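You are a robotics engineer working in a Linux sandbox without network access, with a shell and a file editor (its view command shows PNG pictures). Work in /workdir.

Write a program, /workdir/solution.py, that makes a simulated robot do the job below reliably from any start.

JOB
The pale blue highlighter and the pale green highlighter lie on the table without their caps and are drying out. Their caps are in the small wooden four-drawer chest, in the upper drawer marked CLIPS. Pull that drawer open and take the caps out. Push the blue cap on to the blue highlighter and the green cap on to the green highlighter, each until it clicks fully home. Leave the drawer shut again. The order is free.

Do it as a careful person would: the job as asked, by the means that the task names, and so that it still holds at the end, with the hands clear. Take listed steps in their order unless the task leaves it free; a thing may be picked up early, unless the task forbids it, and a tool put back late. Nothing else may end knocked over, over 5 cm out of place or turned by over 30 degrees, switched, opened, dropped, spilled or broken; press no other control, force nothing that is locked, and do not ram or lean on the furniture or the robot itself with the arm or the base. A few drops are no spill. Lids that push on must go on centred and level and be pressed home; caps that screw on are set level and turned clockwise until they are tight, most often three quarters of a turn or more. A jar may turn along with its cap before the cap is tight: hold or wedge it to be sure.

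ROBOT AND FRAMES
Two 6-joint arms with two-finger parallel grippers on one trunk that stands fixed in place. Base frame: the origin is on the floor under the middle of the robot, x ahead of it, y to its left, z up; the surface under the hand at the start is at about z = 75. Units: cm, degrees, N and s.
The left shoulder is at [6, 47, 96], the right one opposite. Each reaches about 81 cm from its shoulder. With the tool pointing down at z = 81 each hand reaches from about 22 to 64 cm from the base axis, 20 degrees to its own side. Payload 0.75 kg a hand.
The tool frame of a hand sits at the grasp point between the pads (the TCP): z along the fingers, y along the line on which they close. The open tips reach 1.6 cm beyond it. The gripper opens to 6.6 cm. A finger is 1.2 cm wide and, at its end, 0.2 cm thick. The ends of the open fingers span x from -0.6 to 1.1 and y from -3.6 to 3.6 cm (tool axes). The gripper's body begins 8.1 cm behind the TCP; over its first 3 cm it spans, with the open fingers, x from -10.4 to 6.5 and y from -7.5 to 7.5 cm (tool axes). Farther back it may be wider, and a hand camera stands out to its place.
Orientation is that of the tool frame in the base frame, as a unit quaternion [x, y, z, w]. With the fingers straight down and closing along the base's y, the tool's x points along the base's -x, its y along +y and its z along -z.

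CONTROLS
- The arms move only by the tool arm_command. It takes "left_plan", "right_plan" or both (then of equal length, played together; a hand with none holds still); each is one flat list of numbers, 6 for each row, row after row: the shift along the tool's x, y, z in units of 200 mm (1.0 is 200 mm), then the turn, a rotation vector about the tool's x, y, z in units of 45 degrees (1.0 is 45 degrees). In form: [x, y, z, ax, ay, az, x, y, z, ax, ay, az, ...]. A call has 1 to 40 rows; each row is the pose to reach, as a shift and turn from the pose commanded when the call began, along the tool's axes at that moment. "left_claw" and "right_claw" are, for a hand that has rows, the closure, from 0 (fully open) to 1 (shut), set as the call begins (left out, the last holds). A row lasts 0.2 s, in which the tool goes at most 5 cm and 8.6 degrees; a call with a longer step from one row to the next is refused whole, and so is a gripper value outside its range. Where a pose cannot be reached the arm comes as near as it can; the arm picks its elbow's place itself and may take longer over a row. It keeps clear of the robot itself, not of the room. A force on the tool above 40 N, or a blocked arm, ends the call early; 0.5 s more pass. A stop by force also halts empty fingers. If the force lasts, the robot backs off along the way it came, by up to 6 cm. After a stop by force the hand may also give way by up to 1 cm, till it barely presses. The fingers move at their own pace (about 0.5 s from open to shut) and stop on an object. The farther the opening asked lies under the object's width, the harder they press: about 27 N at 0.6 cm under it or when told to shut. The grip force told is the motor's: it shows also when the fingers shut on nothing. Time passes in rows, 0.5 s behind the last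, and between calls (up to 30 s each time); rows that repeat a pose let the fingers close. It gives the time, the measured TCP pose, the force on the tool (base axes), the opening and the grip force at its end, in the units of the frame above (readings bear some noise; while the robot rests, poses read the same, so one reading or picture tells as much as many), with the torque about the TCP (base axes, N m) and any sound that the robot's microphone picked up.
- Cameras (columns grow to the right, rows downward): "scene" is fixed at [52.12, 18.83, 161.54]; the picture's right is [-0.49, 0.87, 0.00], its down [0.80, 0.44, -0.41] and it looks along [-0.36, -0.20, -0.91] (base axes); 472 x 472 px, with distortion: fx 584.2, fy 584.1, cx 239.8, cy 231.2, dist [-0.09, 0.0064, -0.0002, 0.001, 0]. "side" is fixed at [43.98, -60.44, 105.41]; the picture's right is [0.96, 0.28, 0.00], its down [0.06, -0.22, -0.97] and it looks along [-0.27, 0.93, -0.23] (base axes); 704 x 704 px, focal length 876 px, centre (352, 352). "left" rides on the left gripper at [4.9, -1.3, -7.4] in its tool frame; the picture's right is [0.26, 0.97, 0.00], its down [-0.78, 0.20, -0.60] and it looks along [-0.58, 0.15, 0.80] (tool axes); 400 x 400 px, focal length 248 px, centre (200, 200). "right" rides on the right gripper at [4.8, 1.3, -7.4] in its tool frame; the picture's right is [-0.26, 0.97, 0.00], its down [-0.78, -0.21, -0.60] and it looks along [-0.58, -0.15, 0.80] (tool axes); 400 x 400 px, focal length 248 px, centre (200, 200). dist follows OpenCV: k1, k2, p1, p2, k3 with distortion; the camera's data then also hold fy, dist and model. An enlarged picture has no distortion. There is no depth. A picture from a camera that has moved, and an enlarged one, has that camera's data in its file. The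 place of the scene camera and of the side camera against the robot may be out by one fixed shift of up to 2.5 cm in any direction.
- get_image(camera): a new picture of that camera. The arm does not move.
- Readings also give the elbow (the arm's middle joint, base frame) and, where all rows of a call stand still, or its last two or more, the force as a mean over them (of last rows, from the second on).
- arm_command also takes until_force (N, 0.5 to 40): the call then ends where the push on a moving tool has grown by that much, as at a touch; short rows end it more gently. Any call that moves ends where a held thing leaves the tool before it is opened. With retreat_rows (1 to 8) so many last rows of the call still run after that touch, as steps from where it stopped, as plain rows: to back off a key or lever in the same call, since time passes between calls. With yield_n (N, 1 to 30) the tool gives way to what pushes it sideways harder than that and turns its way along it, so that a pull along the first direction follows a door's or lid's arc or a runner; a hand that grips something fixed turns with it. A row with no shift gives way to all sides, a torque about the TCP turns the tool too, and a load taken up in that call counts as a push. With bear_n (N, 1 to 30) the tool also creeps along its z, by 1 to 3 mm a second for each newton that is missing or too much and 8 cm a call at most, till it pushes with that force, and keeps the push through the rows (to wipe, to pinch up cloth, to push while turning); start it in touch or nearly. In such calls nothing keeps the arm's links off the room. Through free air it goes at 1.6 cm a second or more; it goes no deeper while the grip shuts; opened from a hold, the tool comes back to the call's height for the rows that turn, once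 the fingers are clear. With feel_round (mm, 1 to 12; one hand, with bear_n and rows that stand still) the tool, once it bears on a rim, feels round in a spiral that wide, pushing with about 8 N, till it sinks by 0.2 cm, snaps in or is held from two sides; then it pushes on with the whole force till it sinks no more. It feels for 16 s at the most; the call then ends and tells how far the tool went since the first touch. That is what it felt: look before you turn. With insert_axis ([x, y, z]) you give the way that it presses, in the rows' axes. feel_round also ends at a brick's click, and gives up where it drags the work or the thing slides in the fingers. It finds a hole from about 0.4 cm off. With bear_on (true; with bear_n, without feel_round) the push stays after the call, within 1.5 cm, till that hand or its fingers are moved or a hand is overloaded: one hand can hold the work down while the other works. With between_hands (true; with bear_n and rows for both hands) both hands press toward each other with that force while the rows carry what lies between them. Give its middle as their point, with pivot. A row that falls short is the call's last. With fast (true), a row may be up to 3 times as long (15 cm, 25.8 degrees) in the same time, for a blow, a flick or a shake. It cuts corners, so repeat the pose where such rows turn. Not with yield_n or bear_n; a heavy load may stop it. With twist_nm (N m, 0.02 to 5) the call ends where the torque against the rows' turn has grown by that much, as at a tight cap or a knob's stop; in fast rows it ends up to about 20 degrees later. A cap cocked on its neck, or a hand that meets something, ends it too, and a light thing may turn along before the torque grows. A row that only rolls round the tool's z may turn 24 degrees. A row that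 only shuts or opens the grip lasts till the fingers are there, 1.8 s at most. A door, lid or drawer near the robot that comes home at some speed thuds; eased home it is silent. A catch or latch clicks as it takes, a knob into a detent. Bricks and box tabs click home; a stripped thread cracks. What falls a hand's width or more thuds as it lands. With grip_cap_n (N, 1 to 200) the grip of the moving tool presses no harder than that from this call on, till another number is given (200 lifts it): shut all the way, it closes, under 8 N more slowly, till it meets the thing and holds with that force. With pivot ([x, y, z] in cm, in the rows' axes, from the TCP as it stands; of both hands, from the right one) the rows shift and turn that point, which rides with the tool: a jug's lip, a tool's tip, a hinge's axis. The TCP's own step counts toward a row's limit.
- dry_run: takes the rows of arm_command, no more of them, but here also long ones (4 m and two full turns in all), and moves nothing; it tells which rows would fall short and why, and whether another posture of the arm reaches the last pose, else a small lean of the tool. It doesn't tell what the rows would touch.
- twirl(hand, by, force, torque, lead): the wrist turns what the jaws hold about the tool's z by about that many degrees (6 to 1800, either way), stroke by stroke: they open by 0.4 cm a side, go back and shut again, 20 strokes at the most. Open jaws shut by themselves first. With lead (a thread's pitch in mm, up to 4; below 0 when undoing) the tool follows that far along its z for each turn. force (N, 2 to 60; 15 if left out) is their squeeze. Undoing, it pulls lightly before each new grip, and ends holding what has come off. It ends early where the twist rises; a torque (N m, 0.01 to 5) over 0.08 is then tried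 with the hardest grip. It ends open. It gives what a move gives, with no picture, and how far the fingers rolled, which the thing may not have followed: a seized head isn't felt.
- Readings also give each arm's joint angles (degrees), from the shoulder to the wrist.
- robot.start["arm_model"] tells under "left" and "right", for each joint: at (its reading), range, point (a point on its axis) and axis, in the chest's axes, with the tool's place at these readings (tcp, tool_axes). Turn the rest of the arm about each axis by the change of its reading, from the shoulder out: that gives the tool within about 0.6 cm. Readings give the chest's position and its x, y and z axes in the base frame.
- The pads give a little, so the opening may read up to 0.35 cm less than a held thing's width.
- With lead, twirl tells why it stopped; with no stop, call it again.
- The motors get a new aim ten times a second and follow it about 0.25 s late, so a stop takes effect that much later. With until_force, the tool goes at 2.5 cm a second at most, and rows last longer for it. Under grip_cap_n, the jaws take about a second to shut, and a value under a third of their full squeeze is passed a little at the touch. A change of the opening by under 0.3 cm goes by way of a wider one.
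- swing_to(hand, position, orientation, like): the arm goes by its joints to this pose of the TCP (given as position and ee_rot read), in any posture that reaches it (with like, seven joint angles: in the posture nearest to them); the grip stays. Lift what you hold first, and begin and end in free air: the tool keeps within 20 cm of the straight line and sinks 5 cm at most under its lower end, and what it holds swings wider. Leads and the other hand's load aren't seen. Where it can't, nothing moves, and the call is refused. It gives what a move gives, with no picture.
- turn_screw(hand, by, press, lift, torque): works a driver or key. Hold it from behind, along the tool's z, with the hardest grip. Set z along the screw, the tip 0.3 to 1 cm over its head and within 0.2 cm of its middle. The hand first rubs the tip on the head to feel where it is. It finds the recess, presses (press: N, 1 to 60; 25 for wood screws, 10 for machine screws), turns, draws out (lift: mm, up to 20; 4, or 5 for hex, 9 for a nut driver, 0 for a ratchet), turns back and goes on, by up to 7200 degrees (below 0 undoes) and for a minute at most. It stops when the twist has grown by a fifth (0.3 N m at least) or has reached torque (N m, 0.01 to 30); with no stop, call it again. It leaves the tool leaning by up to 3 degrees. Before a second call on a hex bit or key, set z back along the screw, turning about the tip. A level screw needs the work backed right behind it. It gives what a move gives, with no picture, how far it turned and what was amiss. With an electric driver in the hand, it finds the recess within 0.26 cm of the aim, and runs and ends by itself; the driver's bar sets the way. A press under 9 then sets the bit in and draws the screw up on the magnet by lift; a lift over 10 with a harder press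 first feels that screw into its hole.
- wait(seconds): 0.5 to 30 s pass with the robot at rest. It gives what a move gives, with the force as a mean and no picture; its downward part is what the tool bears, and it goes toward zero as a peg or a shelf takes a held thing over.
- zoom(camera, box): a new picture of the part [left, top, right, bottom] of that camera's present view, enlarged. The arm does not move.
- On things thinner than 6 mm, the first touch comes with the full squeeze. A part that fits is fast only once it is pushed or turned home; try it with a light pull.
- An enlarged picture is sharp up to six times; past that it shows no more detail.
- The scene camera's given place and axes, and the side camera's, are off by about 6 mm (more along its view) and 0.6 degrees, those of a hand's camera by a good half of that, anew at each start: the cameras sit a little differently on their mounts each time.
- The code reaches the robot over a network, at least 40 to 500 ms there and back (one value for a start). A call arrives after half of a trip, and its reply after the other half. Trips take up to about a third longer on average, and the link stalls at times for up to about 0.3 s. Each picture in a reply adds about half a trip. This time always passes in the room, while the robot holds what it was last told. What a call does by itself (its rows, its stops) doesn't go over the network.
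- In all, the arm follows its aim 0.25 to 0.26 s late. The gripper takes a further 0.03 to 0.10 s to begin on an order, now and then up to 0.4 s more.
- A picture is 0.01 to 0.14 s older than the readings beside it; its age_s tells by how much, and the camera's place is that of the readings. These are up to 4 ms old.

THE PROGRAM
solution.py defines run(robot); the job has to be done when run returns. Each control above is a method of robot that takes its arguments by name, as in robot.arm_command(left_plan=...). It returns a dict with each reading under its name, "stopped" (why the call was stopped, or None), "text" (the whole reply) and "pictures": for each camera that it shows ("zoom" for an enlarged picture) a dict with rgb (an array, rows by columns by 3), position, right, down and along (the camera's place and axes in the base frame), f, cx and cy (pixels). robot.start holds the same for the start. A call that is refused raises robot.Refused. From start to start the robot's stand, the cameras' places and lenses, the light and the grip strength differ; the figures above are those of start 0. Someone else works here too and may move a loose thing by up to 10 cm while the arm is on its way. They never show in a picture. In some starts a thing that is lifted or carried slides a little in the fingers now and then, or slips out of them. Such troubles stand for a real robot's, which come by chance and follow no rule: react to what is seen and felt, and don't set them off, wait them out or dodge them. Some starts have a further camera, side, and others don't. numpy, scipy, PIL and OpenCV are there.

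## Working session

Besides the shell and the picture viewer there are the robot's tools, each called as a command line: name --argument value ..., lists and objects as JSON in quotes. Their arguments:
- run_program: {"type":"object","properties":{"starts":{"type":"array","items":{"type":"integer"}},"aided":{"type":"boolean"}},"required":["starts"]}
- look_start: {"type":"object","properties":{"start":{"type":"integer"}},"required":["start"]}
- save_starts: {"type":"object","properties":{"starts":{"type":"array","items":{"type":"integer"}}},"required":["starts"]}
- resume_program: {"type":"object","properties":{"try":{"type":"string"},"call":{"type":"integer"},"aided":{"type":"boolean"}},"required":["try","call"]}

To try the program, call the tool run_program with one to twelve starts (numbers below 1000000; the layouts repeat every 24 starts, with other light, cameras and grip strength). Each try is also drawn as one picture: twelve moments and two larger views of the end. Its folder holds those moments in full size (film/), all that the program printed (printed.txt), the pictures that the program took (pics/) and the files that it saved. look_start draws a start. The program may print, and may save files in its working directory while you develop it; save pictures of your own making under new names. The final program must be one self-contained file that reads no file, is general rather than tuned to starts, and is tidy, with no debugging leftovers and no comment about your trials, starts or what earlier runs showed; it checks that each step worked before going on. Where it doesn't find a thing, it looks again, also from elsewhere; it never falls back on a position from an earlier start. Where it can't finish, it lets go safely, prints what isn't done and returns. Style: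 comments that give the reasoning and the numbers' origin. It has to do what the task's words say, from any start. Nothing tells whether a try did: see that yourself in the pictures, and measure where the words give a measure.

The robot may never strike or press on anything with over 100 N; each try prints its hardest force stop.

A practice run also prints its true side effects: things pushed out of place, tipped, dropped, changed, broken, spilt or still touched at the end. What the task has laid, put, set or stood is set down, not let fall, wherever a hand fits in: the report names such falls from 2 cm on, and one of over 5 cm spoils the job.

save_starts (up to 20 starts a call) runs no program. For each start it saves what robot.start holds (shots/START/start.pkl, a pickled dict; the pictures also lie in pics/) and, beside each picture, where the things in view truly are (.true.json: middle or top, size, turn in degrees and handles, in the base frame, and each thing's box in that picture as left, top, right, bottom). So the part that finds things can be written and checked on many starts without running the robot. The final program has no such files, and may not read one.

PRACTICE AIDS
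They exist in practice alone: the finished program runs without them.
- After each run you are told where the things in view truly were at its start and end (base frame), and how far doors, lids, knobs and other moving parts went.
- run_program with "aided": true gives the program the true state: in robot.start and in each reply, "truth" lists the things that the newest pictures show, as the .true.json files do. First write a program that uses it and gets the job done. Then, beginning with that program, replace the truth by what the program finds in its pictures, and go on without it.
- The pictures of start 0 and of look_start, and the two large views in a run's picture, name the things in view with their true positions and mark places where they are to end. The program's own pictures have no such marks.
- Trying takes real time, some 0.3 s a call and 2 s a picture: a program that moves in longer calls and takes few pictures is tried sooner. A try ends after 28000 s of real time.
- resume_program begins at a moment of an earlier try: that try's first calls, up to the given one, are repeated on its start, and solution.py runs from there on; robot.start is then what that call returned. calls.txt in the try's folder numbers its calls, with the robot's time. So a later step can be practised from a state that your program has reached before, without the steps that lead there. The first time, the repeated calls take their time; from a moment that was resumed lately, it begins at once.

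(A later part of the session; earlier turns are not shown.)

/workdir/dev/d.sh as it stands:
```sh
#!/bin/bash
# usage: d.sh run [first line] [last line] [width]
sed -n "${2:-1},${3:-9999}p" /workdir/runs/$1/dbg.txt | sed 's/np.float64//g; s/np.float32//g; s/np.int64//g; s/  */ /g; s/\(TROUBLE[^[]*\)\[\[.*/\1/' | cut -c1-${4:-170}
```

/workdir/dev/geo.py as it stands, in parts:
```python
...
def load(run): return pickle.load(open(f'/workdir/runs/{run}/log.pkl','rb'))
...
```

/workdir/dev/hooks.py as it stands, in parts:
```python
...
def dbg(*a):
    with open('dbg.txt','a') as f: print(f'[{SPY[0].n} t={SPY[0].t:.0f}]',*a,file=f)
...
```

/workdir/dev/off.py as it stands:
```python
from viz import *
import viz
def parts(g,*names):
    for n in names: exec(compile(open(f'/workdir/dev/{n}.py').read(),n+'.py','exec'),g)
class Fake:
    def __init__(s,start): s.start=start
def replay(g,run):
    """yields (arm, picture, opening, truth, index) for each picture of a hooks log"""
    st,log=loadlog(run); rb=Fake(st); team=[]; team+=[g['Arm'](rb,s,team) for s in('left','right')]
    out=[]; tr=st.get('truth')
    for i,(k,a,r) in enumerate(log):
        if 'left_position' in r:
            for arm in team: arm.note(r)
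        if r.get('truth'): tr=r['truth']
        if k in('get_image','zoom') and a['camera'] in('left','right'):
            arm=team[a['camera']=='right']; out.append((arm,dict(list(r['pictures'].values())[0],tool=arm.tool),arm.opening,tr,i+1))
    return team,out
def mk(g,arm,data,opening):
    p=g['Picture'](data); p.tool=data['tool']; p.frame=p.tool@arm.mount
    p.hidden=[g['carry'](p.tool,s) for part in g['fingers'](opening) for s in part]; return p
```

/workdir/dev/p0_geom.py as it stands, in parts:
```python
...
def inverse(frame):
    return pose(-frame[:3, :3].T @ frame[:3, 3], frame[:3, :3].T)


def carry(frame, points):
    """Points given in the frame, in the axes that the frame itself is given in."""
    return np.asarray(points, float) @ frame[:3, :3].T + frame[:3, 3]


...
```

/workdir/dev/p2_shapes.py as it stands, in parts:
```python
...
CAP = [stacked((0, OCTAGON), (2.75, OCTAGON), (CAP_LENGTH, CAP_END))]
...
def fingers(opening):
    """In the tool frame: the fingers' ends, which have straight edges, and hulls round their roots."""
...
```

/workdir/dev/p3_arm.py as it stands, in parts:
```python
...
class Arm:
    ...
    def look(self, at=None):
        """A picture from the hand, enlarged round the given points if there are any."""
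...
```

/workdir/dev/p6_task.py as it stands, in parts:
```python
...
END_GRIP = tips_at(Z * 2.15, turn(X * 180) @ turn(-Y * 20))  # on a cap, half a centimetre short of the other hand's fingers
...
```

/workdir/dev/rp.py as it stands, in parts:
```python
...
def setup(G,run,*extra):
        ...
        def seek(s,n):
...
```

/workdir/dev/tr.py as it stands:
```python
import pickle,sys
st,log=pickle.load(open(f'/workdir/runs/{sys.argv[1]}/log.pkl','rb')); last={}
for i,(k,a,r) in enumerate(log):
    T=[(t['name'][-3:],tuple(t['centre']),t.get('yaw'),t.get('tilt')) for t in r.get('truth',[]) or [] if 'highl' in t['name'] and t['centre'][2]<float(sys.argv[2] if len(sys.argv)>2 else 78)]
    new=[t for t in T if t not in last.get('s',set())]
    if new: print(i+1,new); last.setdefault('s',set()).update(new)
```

run_program --starts '[0,1,2,3]' --aided true

```text
start 0: the program ran to its end; ended at 712 s after 485 calls; force stops 0; side effects: none; picture: runs/027_start0/film.png
truly, at the start (base frame, cm): clips drawer middle [44.7, 15.7, 85.0], slid to 0.03 (shut 0.0, open 11.0); highlighter middle [33.0, -4.3, 75.6], turned -90.0 degrees; highlighter middle [43.0, -4.3, 75.6], turned -90.0 degrees; dial middle [46.0, 27.2, 94.8], turned to 0.0 degrees (shut 0.0, open 355.0); timer middle [46.0, 27.2, 91.7], turned -90.0 degrees; trinket dish middle [46.0, 16.8, 91.2], turned -90.0 degrees; tapes drawer middle [44.7, 27.9, 85.0], slid to 0.04 (shut 0.0, open 11.0); desk chest middle [46.0, 21.7, 82.5], turned -90.0 degrees; erasers drawer middle [44.8, 27.8, 77.8], slid to 0.0 (shut 0.0, open 11.0); badges drawer middle [44.8, 15.6, 77.8], slid to 0.0 (shut 0.0, open 11.0); zebra bookmark middle [58.3, -7.1, 76.5], turned -90.0 degrees;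 wrapped craft mat middle [58.1, -18.9, 75.1], turned -91.0 degrees; bird bookmark middle [60.2, -1.5, 76.5], turned -90.0 degrees; glitter pen middle [61.8, -14.2, 75.6], turned 180.0 degrees; wrapped notebook middle [62.4, -5.1, 75.8], turned -90.0 degrees; bear sticky note pack middle [57.6, -28.0, 75.2], turned -90.0 degrees
truly, at the end (base frame, cm): clips drawer middle [44.7, 15.8, 85.0], slid to 0.0 (shut 0.0, open 11.0); highlighter middle [32.9, -3.8, 75.6], turned -1.0 degrees; highlighter middle [45.1, 0.8, 75.6], turned -1.0 degrees; trinket dish middle [45.8, 16.9, 91.2], turned -90.0 degrees; timer middle [45.9, 27.3, 91.7], turned -90.0 degrees; dial middle [45.9, 27.3, 94.8], turned to 0.0 degrees (shut 0.0, open 355.0); desk chest middle [45.9, 21.9, 82.5], turned -90.0 degrees; tapes drawer middle [44.7, 28.0, 85.0], slid to 0.05 (shut 0.0, open 11.0); badges drawer middle [44.7, 15.8, 77.8], slid to 0.05 (shut 0.0, open 11.0); erasers drawer middle [44.7, 28.0, 77.8], slid to 0.03 (shut 0.0, open 11.0); highlighter cap middle [32.9, 1.6, 75.6], turned 0.0 degrees; highlighter cap middle [45.2, 6.2, 75.6], turned -1.0 degrees; zebra bookmark middle [58.3, -7.1, 76.5], turned -90.0 degrees; bird bookmark middle [60.2, -1.5, 76.5], turned -90.0 degrees; wrapped notebook middle [62.4, -5.1, 75.8], turned -90.0 degrees; glitter pen middle [61.8, -14.2, 75.6], turned 180.0 degrees
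truly, parts that move: clips drawer slides from 0 (shut) to 110 (open) mm: 0.3 at the start, -0 to 110 on the way, 0 at the end; dial turns from 0 (shut) to 355 (open) degrees: 0 at the start, 0 to 0 on the way, 0 at the end; tapes drawer slides from 0 (shut) to 110 (open) mm: 0.4 at the start, 0.2 to 0.5 on the way, 0.5 at the end; erasers drawer slides from 0 (shut) to 110 (open) mm: 0 at the start, 0 to 0.3 on the way, 0.3 at the end; badges drawer slides from 0 (shut) to 110 (open) mm: 0 at the start, 0 to 0.6 on the way, 0.5 at the end
Setback: it slipped out of the left hand.
Setback: the cameras have lost sight of pen or cap.
Setback: it is no longer where it was seen.
Both caps are on and the drawer is shut.

start 1: the program ran to its end; ended at 678 s after 441 calls; force stops 0; side effects: highlighter blue/cap tipped; picture: runs/027_start1/film.png
truly, at the start (base frame, cm): clips drawer middle [39.8, 10.6, 85.0], slid to 0.03 (shut 0.0, open 11.0); highlighter middle [28.0, -9.4, 75.6], turned -90.0 degrees; highlighter middle [38.0, -9.4, 75.6], turned -90.0 degrees; dial middle [41.0, 22.2, 94.8], turned to 0.0 degrees (shut 0.0, open 355.0); timer middle [41.0, 22.2, 91.7], turned -90.0 degrees; tapes drawer middle [39.8, 22.8, 85.0], slid to 0.04 (shut 0.0, open 11.0); trinket dish middle [41.0, 11.7, 91.2], turned -90.0 degrees; desk chest middle [41.0, 16.7, 82.5], turned -90.0 degrees; erasers drawer middle [39.8, 22.8, 77.8], slid to 0.0 (shut 0.0, open 11.0); badges drawer middle [39.8, 10.6, 77.8], slid to 0.0 (shut 0.0, open 11.0); tape dispenser middle [61.0, 16.5, 78.6], turned -4.0 degrees; zebra bookmark middle [53.3, -12.2, 76.5], turned -90.0 degrees; rubber stamp middle [50.0, 49.0, 78.9], turned -90.0 degrees; bird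 bookmark middle [55.2, -6.6, 76.5], turned -90.0 degrees; wrapped craft mat middle [53.1, -23.9, 75.1], turned -91.0 degrees; wrapped notebook middle [57.4, -10.1, 75.8], turned -90.0 degrees
truly, at the end (base frame, cm): clips drawer middle [40.0, 10.7, 85.0], slid to 0.0 (shut 0.0, open 11.0); highlighter middle [31.4, -4.0, 75.6], turned -90.0 degrees; highlighter middle [38.1, -9.0, 75.6], turned -1.0 degrees; trinket dish middle [41.1, 11.8, 91.2], turned -89.0 degrees; timer middle [41.0, 22.2, 91.7], turned -89.0 degrees; dial middle [41.0, 22.2, 94.8], turned to 0.0 degrees (shut 0.0, open 355.0); desk chest middle [41.1, 16.8, 82.5], turned -89.0 degrees; tapes drawer middle [39.8, 22.9, 85.0], slid to 0.03 (shut 0.0, open 11.0); badges drawer middle [40.0, 10.7, 77.8], slid to 0.02 (shut 0.0, open 11.0); erasers drawer middle [39.8, 22.9, 77.8], slid to 0.01 (shut 0.0, open 11.0); highlighter cap middle [38.2, -3.7, 75.6], turned 0.0 degrees; highlighter cap middle [42.0, -9.5, 75.6], turned -76.0 degrees; zebra bookmark middle [53.3, -12.2, 76.5], turned -90.0 degrees; bird bookmark middle [55.2, -6.6, 76.5], turned -90.0 degrees; wrapped notebook middle [57.4, -10.1, 75.8], turned -90.0 degrees; glitter pen middle [56.8, -19.2, 75.6], turned 180.0 degrees
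truly, parts that move: clips drawer slides from 0 (shut) to 110 (open) mm: 0.3 at the start, -0 to 109.8 on the way, 0 at the end; dial turns from 0 (shut) to 355 (open) degrees: 0 at the start, 0 to 0 on the way, 0 at the end; tapes drawer slides from 0 (shut) to 110 (open) mm: 0.4 at the start, 0.3 to 0.4 on the way, 0.3 at the end; erasers drawer slides from 0 (shut) to 110 (open) mm: 0 at the start, 0 to 0.1 on the way, 0.1 at the end; badges drawer slides from 0 (shut) to 110 (open) mm: 0 at the start, 0 to 0.2 on the way, 0.2 at the end
Setback: it is no longer where it was seen.
Setback: it slipped out of the left hand.
Setback: the fingers missed it.
Setback: the fingers missed it.
Setback: the fingers missed it.
Setback: the fingers missed it.
Setback: the fingers missed it.
Setback: the fingers missed it.
Setback: the fingers missed it.
Setback: the fingers missed it.
Not done: the blue highlighter is not capped.

start 2: the program ran to its end; ended at 728 s after 456 calls; force stops 0; side effects: none; picture: runs/027_start2/film.png
truly, at the start (base frame, cm): clips drawer middle [49.7, 10.7, 85.0], slid to 0.03 (shut 0.0, open 11.0); highlighter middle [38.0, -9.3, 75.6], turned -90.0 degrees; highlighter middle [48.0, -9.3, 75.6], turned -90.0 degrees; dial middle [51.0, 22.2, 94.8], turned to 0.0 degrees (shut 0.0, open 355.0); timer middle [51.0, 22.2, 91.7], turned -90.0 degrees; trinket dish middle [51.0, 11.8, 91.2], turned -90.0 degrees; tapes drawer middle [49.7, 22.9, 85.0], slid to 0.04 (shut 0.0, open 11.0); desk chest middle [51.0, 16.7, 82.5], turned -90.0 degrees; erasers drawer middle [49.8, 22.8, 77.8], slid to 0.0 (shut 0.0, open 11.0); badges drawer middle [49.8, 10.6, 77.8], slid to 0.0 (shut 0.0, open 11.0); zebra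 bookmark middle [63.3, -12.1, 76.5], turned -90.0 degrees; wrapped craft mat middle [63.1, -23.9, 75.1], turned -91.0 degrees; bird bookmark middle [65.2, -6.5, 76.5], turned -90.0 degrees; glitter pen middle [66.8, -19.2, 75.6], turned 180.0 degrees; wrapped notebook middle [67.4, -10.1, 75.8], turned -90.0 degrees; bear sticky note pack middle [62.6, -33.0, 75.2], turned -90.0 degrees
truly, at the end (base frame, cm): clips drawer middle [49.9, 10.5, 85.0], slid to 0.0 (shut 0.0, open 11.0); highlighter middle [38.2, -8.9, 75.6], turned 6.0 degrees; highlighter middle [47.9, -9.1, 75.6], turned 4.0 degrees; trinket dish middle [51.1, 11.6, 91.2], turned -89.0 degrees; timer middle [50.9, 22.1, 91.7], turned -89.0 degrees; dial middle [50.9, 22.1, 94.8], turned to 0.0 degrees (shut 0.0, open 355.0); desk chest middle [51.0, 16.6, 82.5], turned -89.0 degrees; tapes drawer middle [49.7, 22.7, 85.0], slid to 0.04 (shut 0.0, open 11.0); badges drawer middle [49.9, 10.5, 77.8], slid to 0.0 (shut 0.0, open 11.0); highlighter cap middle [37.6, -3.5, 75.6], turned 7.0 degrees; erasers drawer middle [49.7, 22.7, 77.8], slid to 0.01 (shut 0.0, open 11.0); highlighter cap middle [47.5, -3.8, 75.6], turned 4.0 degrees; zebra bookmark middle [63.3, -12.1, 76.5], turned -90.0 degrees; bird bookmark middle [65.2, -6.5, 76.5], turned -90.0 degrees; wrapped notebook middle [67.4, -10.1, 75.8], turned -90.0 degrees; glitter pen middle [66.8, -19.2, 75.6], turned 180.0 degrees
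truly, parts that move: clips drawer slides from 0 (shut) to 110 (open) mm: 0.3 at the start, -0 to 110 on the way, 0 at the end; dial turns from 0 (shut) to 355 (open) degrees: 0 at the start, 0 to 0 on the way, 0 at the end; tapes drawer slides from 0 (shut) to 110 (open) mm: 0.4 at the start, 0.3 to 0.4 on the way, 0.4 at the end; erasers drawer slides from 0 (shut) to 110 (open) mm: 0 at the start, 0 to 0.1 on the way, 0.1 at the end; badges drawer slides from 0 (shut) to 110 (open) mm: 0 at the start, 0 to 0.1 on the way, 0 at the end
Setback: it slipped out of the left hand.
Setback: it is no longer where it was seen.
Setback: it is no longer where it was seen.
Setback: it is no longer where it was seen.
Setback: it is no longer where it was seen.
Setback: a pose is out of the right arm's reach.
Setback: there is no free way for the right arm.
Both caps are on and the drawer is shut.

start 3: the program ran to its end; ended at 782 s after 537 calls; force stops 0; side effects: none; picture: runs/027_start3/film.png
truly, at the start (base frame, cm): clips drawer middle [44.8, 5.6, 85.0], slid to 0.03 (shut 0.0, open 11.0); highlighter middle [33.0, -14.4, 75.6], turned -90.0 degrees; highlighter middle [43.0, -14.4, 75.6], turned -90.0 degrees; dial middle [46.0, 17.2, 94.8], turned to 0.0 degrees (shut 0.0, open 355.0); timer middle [46.0, 17.2, 91.7], turned -90.0 degrees; trinket dish middle [46.0, 6.7, 91.2], turned -90.0 degrees; tapes drawer middle [44.7, 17.8, 85.0], slid to 0.04 (shut 0.0, open 11.0); desk chest middle [46.0, 11.7, 82.5], turned -90.0 degrees; erasers drawer middle [44.8, 17.8, 77.8], slid to 0.0 (shut 0.0, open 11.0); badges drawer middle [44.8, 5.6, 77.8], slid to 0.0 (shut 0.0, open 11.0); zebra bookmark middle [58.3, -17.2, 76.5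], turned -90.0 degrees; bird bookmark middle [60.2, -11.6, 76.5], turned -90.0 degrees; wrapped craft mat middle [58.1, -28.9, 75.1], turned -91.0 degrees; glitter pen middle [61.8, -24.2, 75.6], turned 180.0 degrees; wrapped notebook middle [62.4, -15.1, 75.8], turned -90.0 degrees; pencil middle [64.2, -23.2, 75.4], turned -180.0 degrees
truly, at the end (base frame, cm): clips drawer middle [47.3, 4.7, 85.0], slid to 0.0 (shut 0.0, open 11.0); highlighter middle [32.4, -14.7, 75.6], turned 0.0 degrees; highlighter middle [43.1, -14.2, 75.6], turned 180.0 degrees; trinket dish middle [48.3, 6.2, 91.2], turned -78.0 degrees; timer middle [46.0, 16.3, 91.7], turned -77.0 degrees; dial middle [46.0, 16.3, 94.8], turned to 0.0 degrees (shut 0.0, open 355.0); desk chest middle [47.2, 10.9, 82.5], turned -77.0 degrees; tapes drawer middle [44.6, 16.6, 85.0], slid to 0.12 (shut 0.0, open 11.0); badges drawer middle [47.3, 4.7, 77.8], slid to 0.05 (shut 0.0, open 11.0); highlighter cap middle [32.4, -9.3, 75.6], turned 1.0 degrees; highlighter cap middle [43.1, -8.9, 75.6], turned 0.0 degrees; erasers drawer middle [44.7, 16.6, 77.8], slid to 0.01 (shut 0.0, open 11.0); zebra bookmark middle [58.3, -17.2, 76.5], turned -90.0 degrees; bird bookmark middle [60.2, -11.6, 76.5], turned -90.0 degrees; wrapped notebook middle [62.4, -15.1, 75.8], turned -90.0 degrees; glitter pen middle [61.8, -24.2, 75.6], turned 180.0 degrees
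truly, parts that move: clips drawer slides from 0 (shut) to 110 (open) mm: 0.3 at the start, -0 to 110 on the way, 0 at the end; dial turns from 0 (shut) to 355 (open) degrees: 0 at the start, 0 to 0 on the way, 0 at the end; tapes drawer slides from 0 (shut) to 110 (open) mm: 0.4 at the start, 0.3 to 1.2 on the way, 1.2 at the end; erasers drawer slides from 0 (shut) to 110 (open) mm: 0 at the start, 0 to 0.1 on the way, 0.1 at the end; badges drawer slides from 0 (shut) to 110 (open) mm: 0 at the start, 0 to 0.6 on the way, 0.5 at the end
Setback: it slipped out of the left hand.
Setback: it slipped out of the right hand.
Setback: the blue cap was not found.
Setback: the fingers missed it.
Setback: the fingers missed it.
Setback: the chest is not where it was.
Setback: it slipped out of the right hand.
Both caps are on and the drawer is shut.
```

```bash
cd /workdir/dev && grep -n "TROUBLE" ../runs/027_start1/dbg.txt | cut -c1-60 | head -5; ./d.sh 027_start1 1 130 200 | grep -v "travel" | sed -n '28,75p'; python3 tr.py 027_start1 | cut -c1-200
```

```text
22:[52 t=71] TROUBLE it is no longer where it was seen [[31.
60:[98 t=137] TROUBLE (practice drop) greet
62:[101 t=146] TROUBLE it slipped out of the left hand [[32.
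100:[156 t=237] TROUBLE the fingers missed it [[31.4, -4.0, 
116:[178 t=269] TROUBLE the fingers missed it [[31.4, -4.0, 
[74 t=99] chest [31.78 16.98 73.38 -1.94 3.62 5.2 ] 10.88 0.79
[75 t=99] cap [ 7.44 -3.95 10.25] [0.06 0.05 1. ] 0.86 -0.15
[75 t=99] cap [ 7.48 -0.15 10.12] [0.06 0.03 1. ] 0.98 0.07
[76 t=99] examine [ 0.07 -0.11 -0.28] [0.05 0.04 1. ] 92 [0.79 0.72 0.71 0.69 0.51 0.55 0.64 0.58 0.76]
[76 t=99] grip left (((0.0), (20.0), (-14.0)), (0.58)) 3.4
[79 t=107] track [30.25 10.01 84.3 ] 0.87 127 0.12
[79 t=107] miss [ 0.74 -3.26 -7.66 -1.52 -0.11 0.99]
[82 t=111] track [30.43 10.06 84.19] 0.88 184 0.08
[82 t=111] miss [ 0.21 -1.02 -5.01 -0.25 0.64 1.69]
[85 t=114] track [30.71 10.16 84.13] 0.76 254 0.12
[85 t=114] miss [ 0.44 -0.65 -2.37 -0.24 0.65 3.39]
[88 t=117] track [30.89 10.24 84.13] 0.8 264 0.16
[88 t=117] miss [ 0.21 -0. -0.03 0.59 0.7 3.76]
[89 t=119] shut 1.38
[92 t=122] held left [ 0.01 0.18 -0.89 -1.6 -9.99 -1.77] [0.46] [0.76] [165]
[93 t=122] held right [ 0.03 0.04 -0.12 0.22 -0.88 0.57] [0.88] [0.87] [304]
[93 t=122] meet [ -1. -31. 20. -10. 35. 4.]
[97 t=137] held left [-0.12 0.04 0.42 0.69 7.46 0.56] [0.77] [0.79] [175]
[98 t=137] held right [ 0.03 -0. -0.07 0.94 -1.25 0.48] [0.84] [0.85] [311]
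[98 t=137] TROUBLE (practice drop) greet
[99 t=142] SOUND heard thud
[101 t=146] TROUBLE it slipped out of the left hand 
[107 t=158] held right [-0.04 -0.01 0.1 -0.67 1.69 -0.43] [0.86] [0.9] [308]
[112 t=165] put 2.4 [-0.16 0.21 0.05 0.14 0.02 0.2 ]
[118 t=174] table right 4 False [30.9 -4.59 75.98] [-0.02 1. 0. ] 0.96 47 0.15
[118 t=174] table right 4 False [37.67 -9.65 76.07] [-0.03 1. -0.01] 0.96 46 -0.14
[118 t=174] table right 1 True [ 43.42 -30.82 75.72] [-0.98 0.22 -0. ] 1.0 19 0.07
[119 t=174] examine [-0.06 -0.1 -0.26] [-0.97 0.23 0. ] 11 [0.97 0.71 0.64 0.54 0.76 0.52 0.6 0.54]
[119 t=174] grip right (((0.0), (30.0), (0.0)), (0.71)) 3.4
[122 t=183] track [ 43.02 -30.88 76.73] 0.93 129 0.05
[122 t=183] miss [-3.39 0.77 -7.43 2.78 -1.75 -1.23]
[125 t=186] track [ 42.96 -30.8 76.27] 0.92 220 -0.0
[125 t=186] miss [-1.71 0.54 -4.77 2.88 -3.9 -0.47]
[128 t=189] track [ 42.95 -30.81 75.96] 0.83 286 0.02
[128 t=189] miss [-0.75 0.08 -2.4 2. -1.97 -0.95]
[131 t=192] track [ 43.03 -30.8 75.94] 0.82 267 0.02
[131 t=192] miss [ 0.15 0.04 0.07 2.73 -2.91 -0.76]
[134 t=194] track [ 43.02 -30.79 75.94] 0.83 301 0.02
[134 t=194] miss [ 0.05 -0.08 0.08 1.96 -2.99 -0.74]
[135 t=196] shut 1.36
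[138 t=199] held right [ 0.07 0. -0.11 -1.14 -2.11 -0.64] [0.77] [0.8] [151]
[138 t=199] meet [ -7. -31. 15. 0. 35. 4.]
[142 t=212] held right [ 0.02 0.03 0. -0.23 0.62 -0.67] [0.92] [0.9] [158]
[143 t=212] greet [-0.61 -0.14 -1.32 2.33 6.62 2.28] [0.86] [292]
[144 t=212] track [ 27.15 -13.05 90.76] 0.95 119 0.0
[144 t=212] miss [-0.46 -5.98 -7.96 2.54 5.96 1.91]
[147 t=221] track [ 27.51 -13.07 90.64] 0.89 169 0.06
[147 t=221] miss [ 0.38 -3.71 -2.92 -0.09 -0.17 -0.76]
1 [('ter', (28.0, -9.4, 75.6), -90.0, 90), ('ter', (38.0, -9.4, 75.6), -90.0, 90)]
49 [('ter', (31.4, -4.4, 75.6), -1.0, 90)]
50 [('ter', (31.5, -4.3, 75.6), -46.0, 90)]
70 [('ter', (31.5, -4.2, 75.6), -174.0, 90)]
71 [('ter', (31.3, -4.4, 77.7), 140.0, 91)]
72 [('ter', (31.2, -4.4, 77.7), 140.0, 91)]
75 [('ter', (31.2, -4.4, 77.8), 142.0, 91)]
77 [('ter', (31.2, -4.4, 77.9), 144.0, 91)]
78 [('ter', (31.2, -4.4, 77.9), 145.0, 91)]
80 [('ter', (31.2, -4.4, 77.9), 147.0, 90)]
81 [('ter', (31.2, -4.4, 77.9), 148.0, 90)]
99 [('cap', (43.1, -30.8, 75.6), -26.0, 90)]
105 [('ter', (31.3, -4.6, 77.8), -145.0, 89)]
108 [('ter', (31.4, -4.3, 77.2), -168.0, 90)]
109 [('ter', (31.3, -4.3, 76.7), -172.0, 90)]
110 [('ter', (31.3, -4.2, 76.2), -170.0, 90)]
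111 [('ter', (31.3, -4.3, 75.6), -171.0, 90)]
112 [('ter', (31.4, -4.0, 75.6), 179.0, 90)]
113 [('ter', (31.4, -4.0, 75.6), 170.0, 90)]
114 [('ter', (31.4, -4.0, 75.6), -90.0, 90)]
135 [('cap', (43.1, -30.8, 75.6), 27.0, 90)]
316 [('cap', (42.0, -9.4, 76.9), 94.0, 88)]
317 [('cap', (41.9, -9.5, 76.2), 102.0, 88)]
318 [('cap', (41.8, -9.5, 75.7), 101.0, 88)]
319 [('cap', (41.9, -9.4, 75.7), 96.0, 88)]
320 [('cap', (41.9, -9.4, 75.7), 98.0, 87)]
321 [('cap', (42.0, -9.5, 75.6), -76.0, 90)]
341 [('ter', (38.1, -9.4, 75.6), -81.0, 90)]
411 [('ter', (38.0, -9.2, 77.3), -128.0, 89), ('cap', (38.0, -3.8, 77.4), 23.0, 89)]
412 [('ter', (38.0, -9.2, 76.9), -131.0, 89), ('cap', (38.0, -3.8, 77.0), 21.0, 89)]
413 [('ter', (37.9, -9.2, 76.1), -130.0, 89), ('cap', (38.0, -3.9, 76.2), 19.0, 89)]
414 [('ter', (37.9, -9.2, 75.7), -132.0, 89), ('cap', (38.0, -3.8, 75.8), 20.0, 89)]
415 [('ter', (38.1, -9.0, 75.6), -177.0, 90), ('cap', (38.1, -3.7, 75.6), 3.0, 90)]
416 [('ter', (38.1, -9.0, 75.6), 179.0, 90)]
417 [('ter', (38.1, -9.0, 75.6), -1.0, 90), ('cap', (38.2, -3.7, 75.6), 0.0, 90)]
```

```bash
cd /workdir/dev && ./d.sh 027_start1 86 118 200 | grep -v "travel"; ls ../runs/027_start1/dbg | sed -n '40,60p' | tr '\n' ' '
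```

```text
[138 t=199] meet [ -7. -31. 15. 0. 35. 4.]
[142 t=212] held right [ 0.02 0.03 0. -0.23 0.62 -0.67] [0.92] [0.9] [158]
[143 t=212] greet [-0.61 -0.14 -1.32 2.33 6.62 2.28] [0.86] [292]
[144 t=212] track [ 27.15 -13.05 90.76] 0.95 119 0.0
[144 t=212] miss [-0.46 -5.98 -7.96 2.54 5.96 1.91]
[147 t=221] track [ 27.51 -13.07 90.64] 0.89 169 0.06
[147 t=221] miss [ 0.38 -3.71 -2.92 -0.09 -0.17 -0.76]
[150 t=224] track [ 27.59 -13.07 90.59] 0.82 210 0.05
[150 t=224] miss [-0.09 -1.98 -1.45 -0.15 1.11 0.36]
[153 t=226] track [ 27.65 -13.03 90.61] 0.89 208 0.02
[153 t=226] miss [ 0. -0.01 0.02 0.14 1.2 -0.05]
[154 t=233] shut 1.78
[156 t=237] TROUBLE the fingers missed it 
[160 t=239] held right [ 0. 0.01 -0.01 0.55 -0.15 0.14] [0.96] [0.96] [159]
[160 t=239] meet [ -7. -25. 15. 0. 35. 4.]
[164 t=244] held right [-0. -0. 0.01 -0.24 0.2 -0.2 ] [0.97] [0.94] [158]
[165 t=244] greet [-0.48 -0.4 -1.29 1.7 6.29 2.34] [0.87] [278]
[166 t=244] track [26.67 -7.61 89.1 ] 0.94 113 0.03
[166 t=244] miss [-0.26 -6.3 -7.97 0.81 4.74 0.73]
[169 t=253] track [27.15 -7.51 88.96] 0.94 187 0.07
[169 t=253] miss [ 0.41 -4.01 -2.27 -0.64 -1.32 -0.87]
[172 t=256] track [27.17 -7.51 88.92] 0.77 208 0.08
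[172 t=256] miss [-0.14 -2.05 -1.14 -0.42 -0.3 -0.92]
[175 t=259] track [27.22 -7.43 88.92] 0.88 223 0.06
[175 t=259] miss [0.05 0.02 0.22 1.09 1.83 0.72]
[176 t=265] shut 1.78
[178 t=269] TROUBLE the fingers missed it 
[182 t=272] held right [ 0.07 0.01 -0.08 0.97 0.12 0.66] [0.95] [0.93] [150]
[182 t=272] meet [ -7. -22. 15. 0. 35. 4.]
040_pen.jpg 041_track.jpg 042_track.jpg 043_pen.jpg 044_pen.jpg 045_track.jpg 046_track.jpg 047_track.jpg 048_track.jpg 049_chest.jpg 050_chest.jpg 051_chest.jpg 052_chest.jpg 053_chest.jpg 054_chest.jpg 055_chest.jpg 056_chest.jpg 057_chest.jpg 058_chest.jpg 059_chest.jpg 060_chest.jpg 
```

```bash
cd /workdir && ls runs/027_start1/dbg | grep -v chest | sed -n '20,50p' | tr '\n' ' '; python3 - <<'EOF'
import pickle,numpy as np
np.set_printoptions(precision=2,suppress=True,linewidth=200)
st,log=pickle.load(open(f'/workdir/runs/027_start1/log.pkl','rb'))
for i in list(range(148,158))+list(range(172,179)):
    k,a,r=log[i-1]
    if 'left_position' in r: print('  ',i,k,len(a.get('left_plan',[]))//6,a.get('left_claw'),round(r['time'],1),np.array(r['left_position']),r['left_opening'],r['left_grasp_force'],np.array(r['right_position']),r['right_opening'],r.get('heard'))
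EOF
```

```text
076_held.jpg 077_held.jpg 078_held.jpg 079_pen.jpg 080_pen.jpg 081_pen.jpg 082_examine.jpg 083_track.jpg 084_track.jpg 085_track.jpg 086_track.jpg 087_track.jpg 088_held.jpg 089_held.jpg 090_greet.jpg 091_track.jpg 092_track.jpg 093_track.jpg 094_track.jpg 095_held.jpg 096_held.jpg 097_greet.jpg 098_track.jpg 099_track.jpg 100_track.jpg 101_track.jpg 102_held.jpg 103_held.jpg 104_greet.jpg 105_track.jpg 106_track.jpg    148 arm_command 4 0.48484848484848486 222.5 [27.75 -9.59 93.39] 3.39 0.1 [ 27.72 -14.97  91.36] 1.36 None
   149 wait 0 None 223.6 [27.75 -9.61 93.4 ] 3.39 0.1 [ 27.72 -14.97  91.37] 1.36 None
   151 arm_command 4 0.48484848484848486 225.2 [ 27.73 -11.53  91.95] 3.39 0.1 [ 27.72 -14.97  91.38] 1.36 None
   152 wait 0 None 226.3 [ 27.73 -11.55  91.96] 3.39 0.0 [ 27.72 -14.97  91.38] 1.36 None
   154 arm_command 5 1.0 233.0 [ 27.84 -11.55  91.93] 1.78 20.1 [ 27.63 -14.96  91.4 ] 1.33 None
   155 arm_command 5 0.48484848484848486 235.0 [ 27.73 -11.61  91.91] 3.38 0.2 [ 27.65 -14.96  91.42] 1.36 None
   156 arm_command 5 None 236.6 [28.15 -5.38 96.09] 3.38 0.1 [ 27.65 -14.95  91.43] 1.36 None
   157 swing_to 0 None 237.4 [28.12 -5.37 96.  ] 3.38 0.0 [ 27.66 -14.95  91.44] 1.36 None
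   173 arm_command 4 0.48484848484848486 257.6 [27.28 -5.91 90.01] 3.38 0.1 [27.1  -9.14 89.76] 1.36 None
   174 wait 0 None 258.7 [27.28 -5.94 90.02] 3.38 0.0 [27.1  -9.14 89.75] 1.36 None
   176 arm_command 5 1.0 265.4 [27.46 -5.94 89.99] 1.78 19.9 [27.05 -9.11 89.7 ] 1.33 None
   177 arm_command 5 0.48484848484848486 267.1 [27.35 -5.99 89.99] 3.38 0.0 [27.06 -9.11 89.69] 1.36 None
   178 arm_command 5 None 268.9 [27.71  0.63 94.22] 3.38 0.1 [27.07 -9.11 89.68] 1.36 None
```

```bash
cd /workdir && python3 dev/mont.py 4 400 runs/027_start1/dbg/0{87,89,90,91,92,93,94}_*.jpg runs/027_start1/dbg/101_*.jpg; cat dev/mont.py | head -20
```

```text
import sys,glob
from PIL import Image,ImageDraw
def mont(files,out,cols=4,size=400):
    rows=(len(files)+cols-1)//cols
    W=Image.new('RGB',(min(cols,len(files))*size,rows*size))
    for i,f in enumerate(files):
        im=Image.open(f).convert('RGB'); im.thumbnail((size,size)) if max(im.size)>size else None
        if max(im.size)<size:
            s=size/max(im.size); im=im.resize((int(im.size[0]*s),int(im.size[1]*s)),Image.BICUBIC)
        ImageDraw.Draw(im).text((2,2),f.split('/')[-1][:-4],fill=(255,255,0))
        W.paste(im,((i%cols)*size,(i//cols)*size))
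    W.save(out)
if __name__=='__main__':
    cols,size=int(sys.argv[1]),int(sys.argv[2])
    mont(sys.argv[3:],'/workdir/pics/m.png',cols,size)
```

View /workdir/pics/m.png

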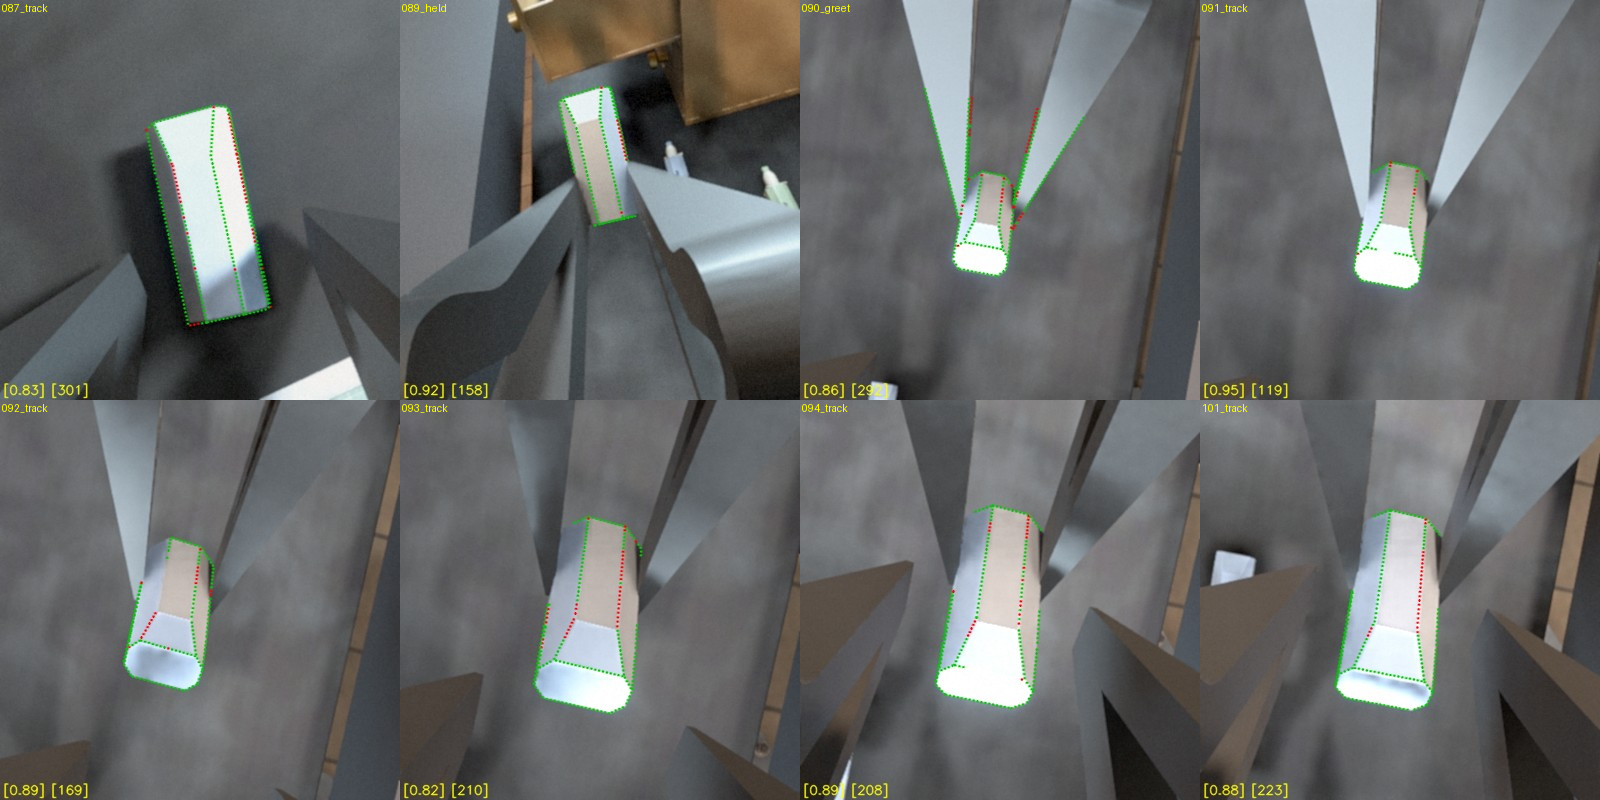

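```bash
cd /workdir/dev && cat > t35.py <<'EOF'
from rp import *
import re
G=globals()
for run_ in sys.argv[1:]:
    j,rb,log=setup(G,run_); txt=open('/workdir/runs/'+run_+'/dbg.txt').read()
    for m in re.finditer(r'\[(\d+) t=\d+\] track (.*)\n.*miss(.*)\n(?:.*SOUND.*\n)?\[\d+ t=\d+\] shut (.*)',txt):
        n=int(m.group(1)); rb.seek(n)
        if j.right not in j.held or j.held[j.right][0] is not CAP: continue
        f=j.held[j.right][1]; ends=fingers(1.4)[0][0]
        print(run_,n,'shut',m.group(4),'right tip corners in cap',carry(inverse(f),ends[:4:2])[:,[0,2]].ravel(),m.group(3))
        p=j.right.look() if 0 else None
print(carry(END_GRIP,fingers(1.4)[0][0][:4:2]))
EOF
python3 t35.py 027_start0 027_start1 027_start2 027_start3 | cut -c1-200 | head -20
```

```text
027_start0 204 shut 1.33 right tip corners in cap [ 0.56  0.6  -0.    1.4 ]  [-0.14  0.09 -0.19 -4.33  2.23  1.8 ]
027_start1 153 shut 1.78 right tip corners in cap [0.68 0.68 0.14 1.5 ]  [ 0.   -0.01  0.02  0.14  1.2  -0.05]
027_start1 175 shut 1.78 right tip corners in cap [0.69 0.68 0.14 1.5 ]  [0.05 0.02 0.22 1.09 1.83 0.72]
027_start1 197 shut 1.78 right tip corners in cap [0.7  0.68 0.15 1.5 ]  [ 0.12 -0.01  0.11  0.51  1.32  0.51]
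027_start1 219 shut 1.79 right tip corners in cap [0.68 0.67 0.14 1.49]  [-0.08  0.07  0.11 -0.48  1.16  0.35]
027_start1 241 shut 1.79 right tip corners in cap [0.76 0.72 0.2  1.52]  [ 0.11  0.05  0.05  1.32  1.72 -0.67]
027_start1 264 shut 1.78 right tip corners in cap [0.69 0.67 0.15 1.49]  [ 0.08 -0.09  0.03  0.17  1.35 -0.27]
027_start1 286 shut 1.71 right tip corners in cap [0.69 0.67 0.14 1.49]  [ 0.16 -0.01  0.13  0.25  1.11  0.1 ]
027_start1 308 shut 1.78 right tip corners in cap [0.75 0.7  0.19 1.5 ]  [-0.03 -0.03  0.04  0.01  1.22  0.05]
027_start2 229 shut 1.36 right tip corners in cap [0.63 0.66 0.13 1.51]  [ 0.1  -0.1   0.1  -1.13  1.12  1.5 ]
027_start3 260 shut 1.37 right tip corners in cap [0.32 0.38 0.03 1.32]  [-0.13  0.15 -0.05 -2.13 -0.23  0.52]
[[-0.46  0.7   2.32]
 [ 0.46  0.7   1.98]]
```

```bash
cd /workdir/dev && n=$(grep -n "practice" ../runs/027_start2/dbg.txt | cut -d: -f1); ./d.sh 027_start2 $n $((n+75)) 170 | grep -v "miss"; python3 tr.py 027_start2 | cut -c1-160 | grep cap | head
```

```text
[89 t=132] TROUBLE (practice drop) greet
[90 t=138] SOUND heard thud, thud
[92 t=141] TROUBLE it slipped out of the left hand 
[94 t=143] travel left 3.0 [(6.0)]
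[97 t=150] chest [44.25 17.07 75.61 1.52 -1.36 -1.64] 10.8 1.0
[100 t=153] chest [44.18 17.01 75.59 1.56 -1.37 -1.73] 10.79 1.0
[103 t=157] chest [44.15 16.92 75.55 1.66 -1.22 -1.85] 10.79 1.0
[106 t=160] chest [44.14 16.93 75.49 1.67 -1.23 -1.82] 10.79 1.0
[109 t=171] slid [10.89 -0.25 -0.08 -0.26 0.47 0.53] 1.42
[113 t=177] chest [44.19 17.17 75.31 1.65 -0.75 -0.89] 0.03 0.98
[113 t=177] travel right 3.0 [(7.7)]
[114 t=180] travel left 3.0 [(4.6)]
[117 t=186] table left 1 True [31.39 -7.95 76.75] [-0. 0. 1.] 1.0 15 0.04
[118 t=186] examine [-0.05 0.28 0.21] [-0.03 -0.01 1. ] 142 [0.55 0.66 0.66 0.68 0.49 0.42 0.46 0.46 0.62]
[118 t=186] grip left (((0.0), (20.0), (0.0)), (1.78)) 3.4
[118 t=186] travel left 3.0 [(5.1)]
[121 t=192] track [32.69 -9.47 75.46] 0.38 76 0.0
[122 t=194] TROUBLE it is no longer where it was seen 
[124 t=196] travel left 3.0 [(8.7)]
[125 t=199] travel right 3.0 [(4.0)]
[128 t=204] held right [ 0.04 -0.01 0.02 0.37 -1.63 -0.12] [0.85] [0.82] [240]
[133 t=212] put 2.4 [-0.14 -0.15 0.04 0.29 0.43 -0.24]
[136 t=217] travel right 3.0 [(9.0)]
[139 t=221] table right 4 False [36.34 -7. 75.78] [-0.02 1. -0.01] 0.91 45 0.02
[139 t=221] table right 1 True [29.75 -7.95 75.76] [0.02 1. 0. ] 1.0 19 0.02
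[140 t=221] examine [ 0.27 -0.05 1.4 ] [0.03 1. 0. ] -168 [0.8 0.56 0.5 0.53 0.78 0.54 0.5 0.53]
[140 t=221] grip right (((0.0), (20.0), (0.0)), (0.82)) 3.4
[140 t=221] travel right 3.0 [(5.9)]
[143 t=228] track [26.95 -4.94 74.3 ] 0.64 130 -0.1
[146 t=232] track [27.5 -3.9 73.04] 0.59 218 -0.22
[149 t=236] track [27.14 -4.38 71.77] 0.49 261 -0.2
[150 t=238] TROUBLE it is no longer where it was seen 
[152 t=240] travel right 3.0 [(3.4)]
[155 t=244] table right 4 False [36.48 -7.38 75.91] [ 0. 1. -0.01] 0.96 48 0.03
[155 t=244] table right 1 True [29.93 -8.31 75.8 ] [0.04 1. 0. ] 1.0 21 0.02
[156 t=244] examine [ 0.13 -0.05 1.14] [ 0.04 1. -0. ] -168 [0.81 0.64 0.58 0.73 0.77 0.77 0.58 0.64]
[156 t=244] grip right (((0.0), (30.0), (0.0)), (0.74)) 3.4
[156 t=244] travel right 3.0 [(5.2)]
[159 t=251] track [27.4 -7.57 73.3 ] 0.47 109 -0.1
[160 t=254] TROUBLE it is no longer where it was seen 
[162 t=256] travel right 3.0 [(8.7)]
[165 t=259] table right 4 False [36.58 -7.33 75.87] [ 0. 1. -0.01] 0.96 48 0.05
[165 t=259] table right 1 True [30.02 -8.21 75.8 ] [0.04 1. 0. ] 1.0 21 0.03
[166 t=259] examine [ 0.18 -0.11 1.25] [ 0.04 1. -0. ] -168 [0.81 0.59 0.56 0.69 0.78 0.71 0.58 0.6 ]
[166 t=259] grip right (((0.0), (30.0), (0.0)), (0.74)) 3.4
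[166 t=259] travel right 3.0 [(5.3)]
[169 t=266] track [27.57 -7.36 74.61] 0.48 120 -0.1
[170 t=268] TROUBLE it is no longer where it was seen 
[172 t=270] travel right 3.0 [(8.8)]
[175 t=274] table right 4 False [36.6 -7.34 75.88] [ 0. 1. -0.01] 0.96 47 0.05
[175 t=274] table right 1 True [30.03 -8.23 75.79] [0.04 1. 0. ] 1.0 21 0.04
[176 t=274] examine [ 0.62 -0.3 4.06] [-0.04 -1. -0.01] -3 [0.8 0.68 0.61 0.78 0.79 0.82 0.68 0.7 ]
[176 t=274] grip right (((0.0), (30.0), (0.0)), (0.8)) 3.4
[176 t=274] travel right -1.3 [(-1.0)]
[179 t=284] track [30.05 -9.58 76.22] 0.61 87 0.06
[180 t=288] TROUBLE a pose is out of the right arm's reach 
[182 t=290] travel right -1.5 [(-1.2)]
[185 t=297] table right 4 False [36.53 -7.35 75.86] [-0. 1. -0.01] 0.96 47 0.05
[185 t=297] table right 1 True [29.96 -8.23 75.78] [0.03 1. 0. ] 1.0 21 0.04
[186 t=297] examine [ 0.65 -0.29 4.06] [-0.04 -1. -0.01] -3 [0.8 0.69 0.67 0.78 0.79 0.82 0.66 0.69]
[186 t=297] grip right (((0.0), (30.0), (0.0)), (0.8)) 3.4
[186 t=297] travel right -1.2 [(-1.3)]
[186 t=297] TROUBLE there is no free way for the right arm 
[188 t=303] travel right 3.0 [(10.6)]
[191 t=305] table right 4 False [36.54 -7.31 75.86] [-0. 1. -0.01] 0.94 48 0.05
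[191 t=305] table right 1 True [29.98 -8.22 75.79] [0.04 1. 0. ] 1.0 20 0.03
[192 t=305] examine [ 0.16 -0.09 1.21] [ 0.04 1. -0. ] -168 [0.81 0.59 0.51 0.69 0.77 0.72 0.57 0.58]
[192 t=305] grip right (((0.0), (30.0), (0.0)), (0.74)) 3.4
[192 t=305] travel right 3.0 [(5.3)]
[195 t=312] track [ 32.61 -11.07 76.68] 0.87 97 0.02
[198 t=316] track [ 33.13 -10.98 76.55] 0.94 148 0.06
90 [('cap', (31.8, -10.9, 75.6), -88.0, 90)]
211 [('cap', (31.0, -10.9, 75.7), -134.0, 91)]
303 [('ter', (38.2, -9.1, 77.5), -151.0, 89), ('cap', (37.6, -3.8, 77.6), 25.0, 89)]
304 [('ter', (38.2, -9.1, 76.9), -149.0, 89), ('cap', (37.5, -3.8, 77.0), 27.0, 89)]
305 [('ter', (38.1, -9.1, 76.4), -148.0, 89), ('cap', (37.5, -3.8, 76.5), 27.0, 89)]
306 [('ter', (38.0, -9.1, 75.7), -146.0, 88), ('cap', (37.4, -3.7, 75.9), 29.0, 89)]
307 [('ter', (38.1, -9.0, 75.7), -162.0, 89), ('cap', (37.4, -3.7, 75.7), 16.0, 89)]
308 [('ter', (38.1, -8.9, 75.7), -163.0, 89), ('cap', (37.5, -3.6, 75.7), 15.0, 89)]
309 [('ter', (38.1, -8.9, 75.7), -164.0, 89), ('cap', (37.5, -3.5, 75.7), 14.0, 89)]
310 [('ter', (38.2, -8.9, 75.6), 6.0, 90), ('cap', (37.6, -3.5, 75.6), 7.0, 90)]
```

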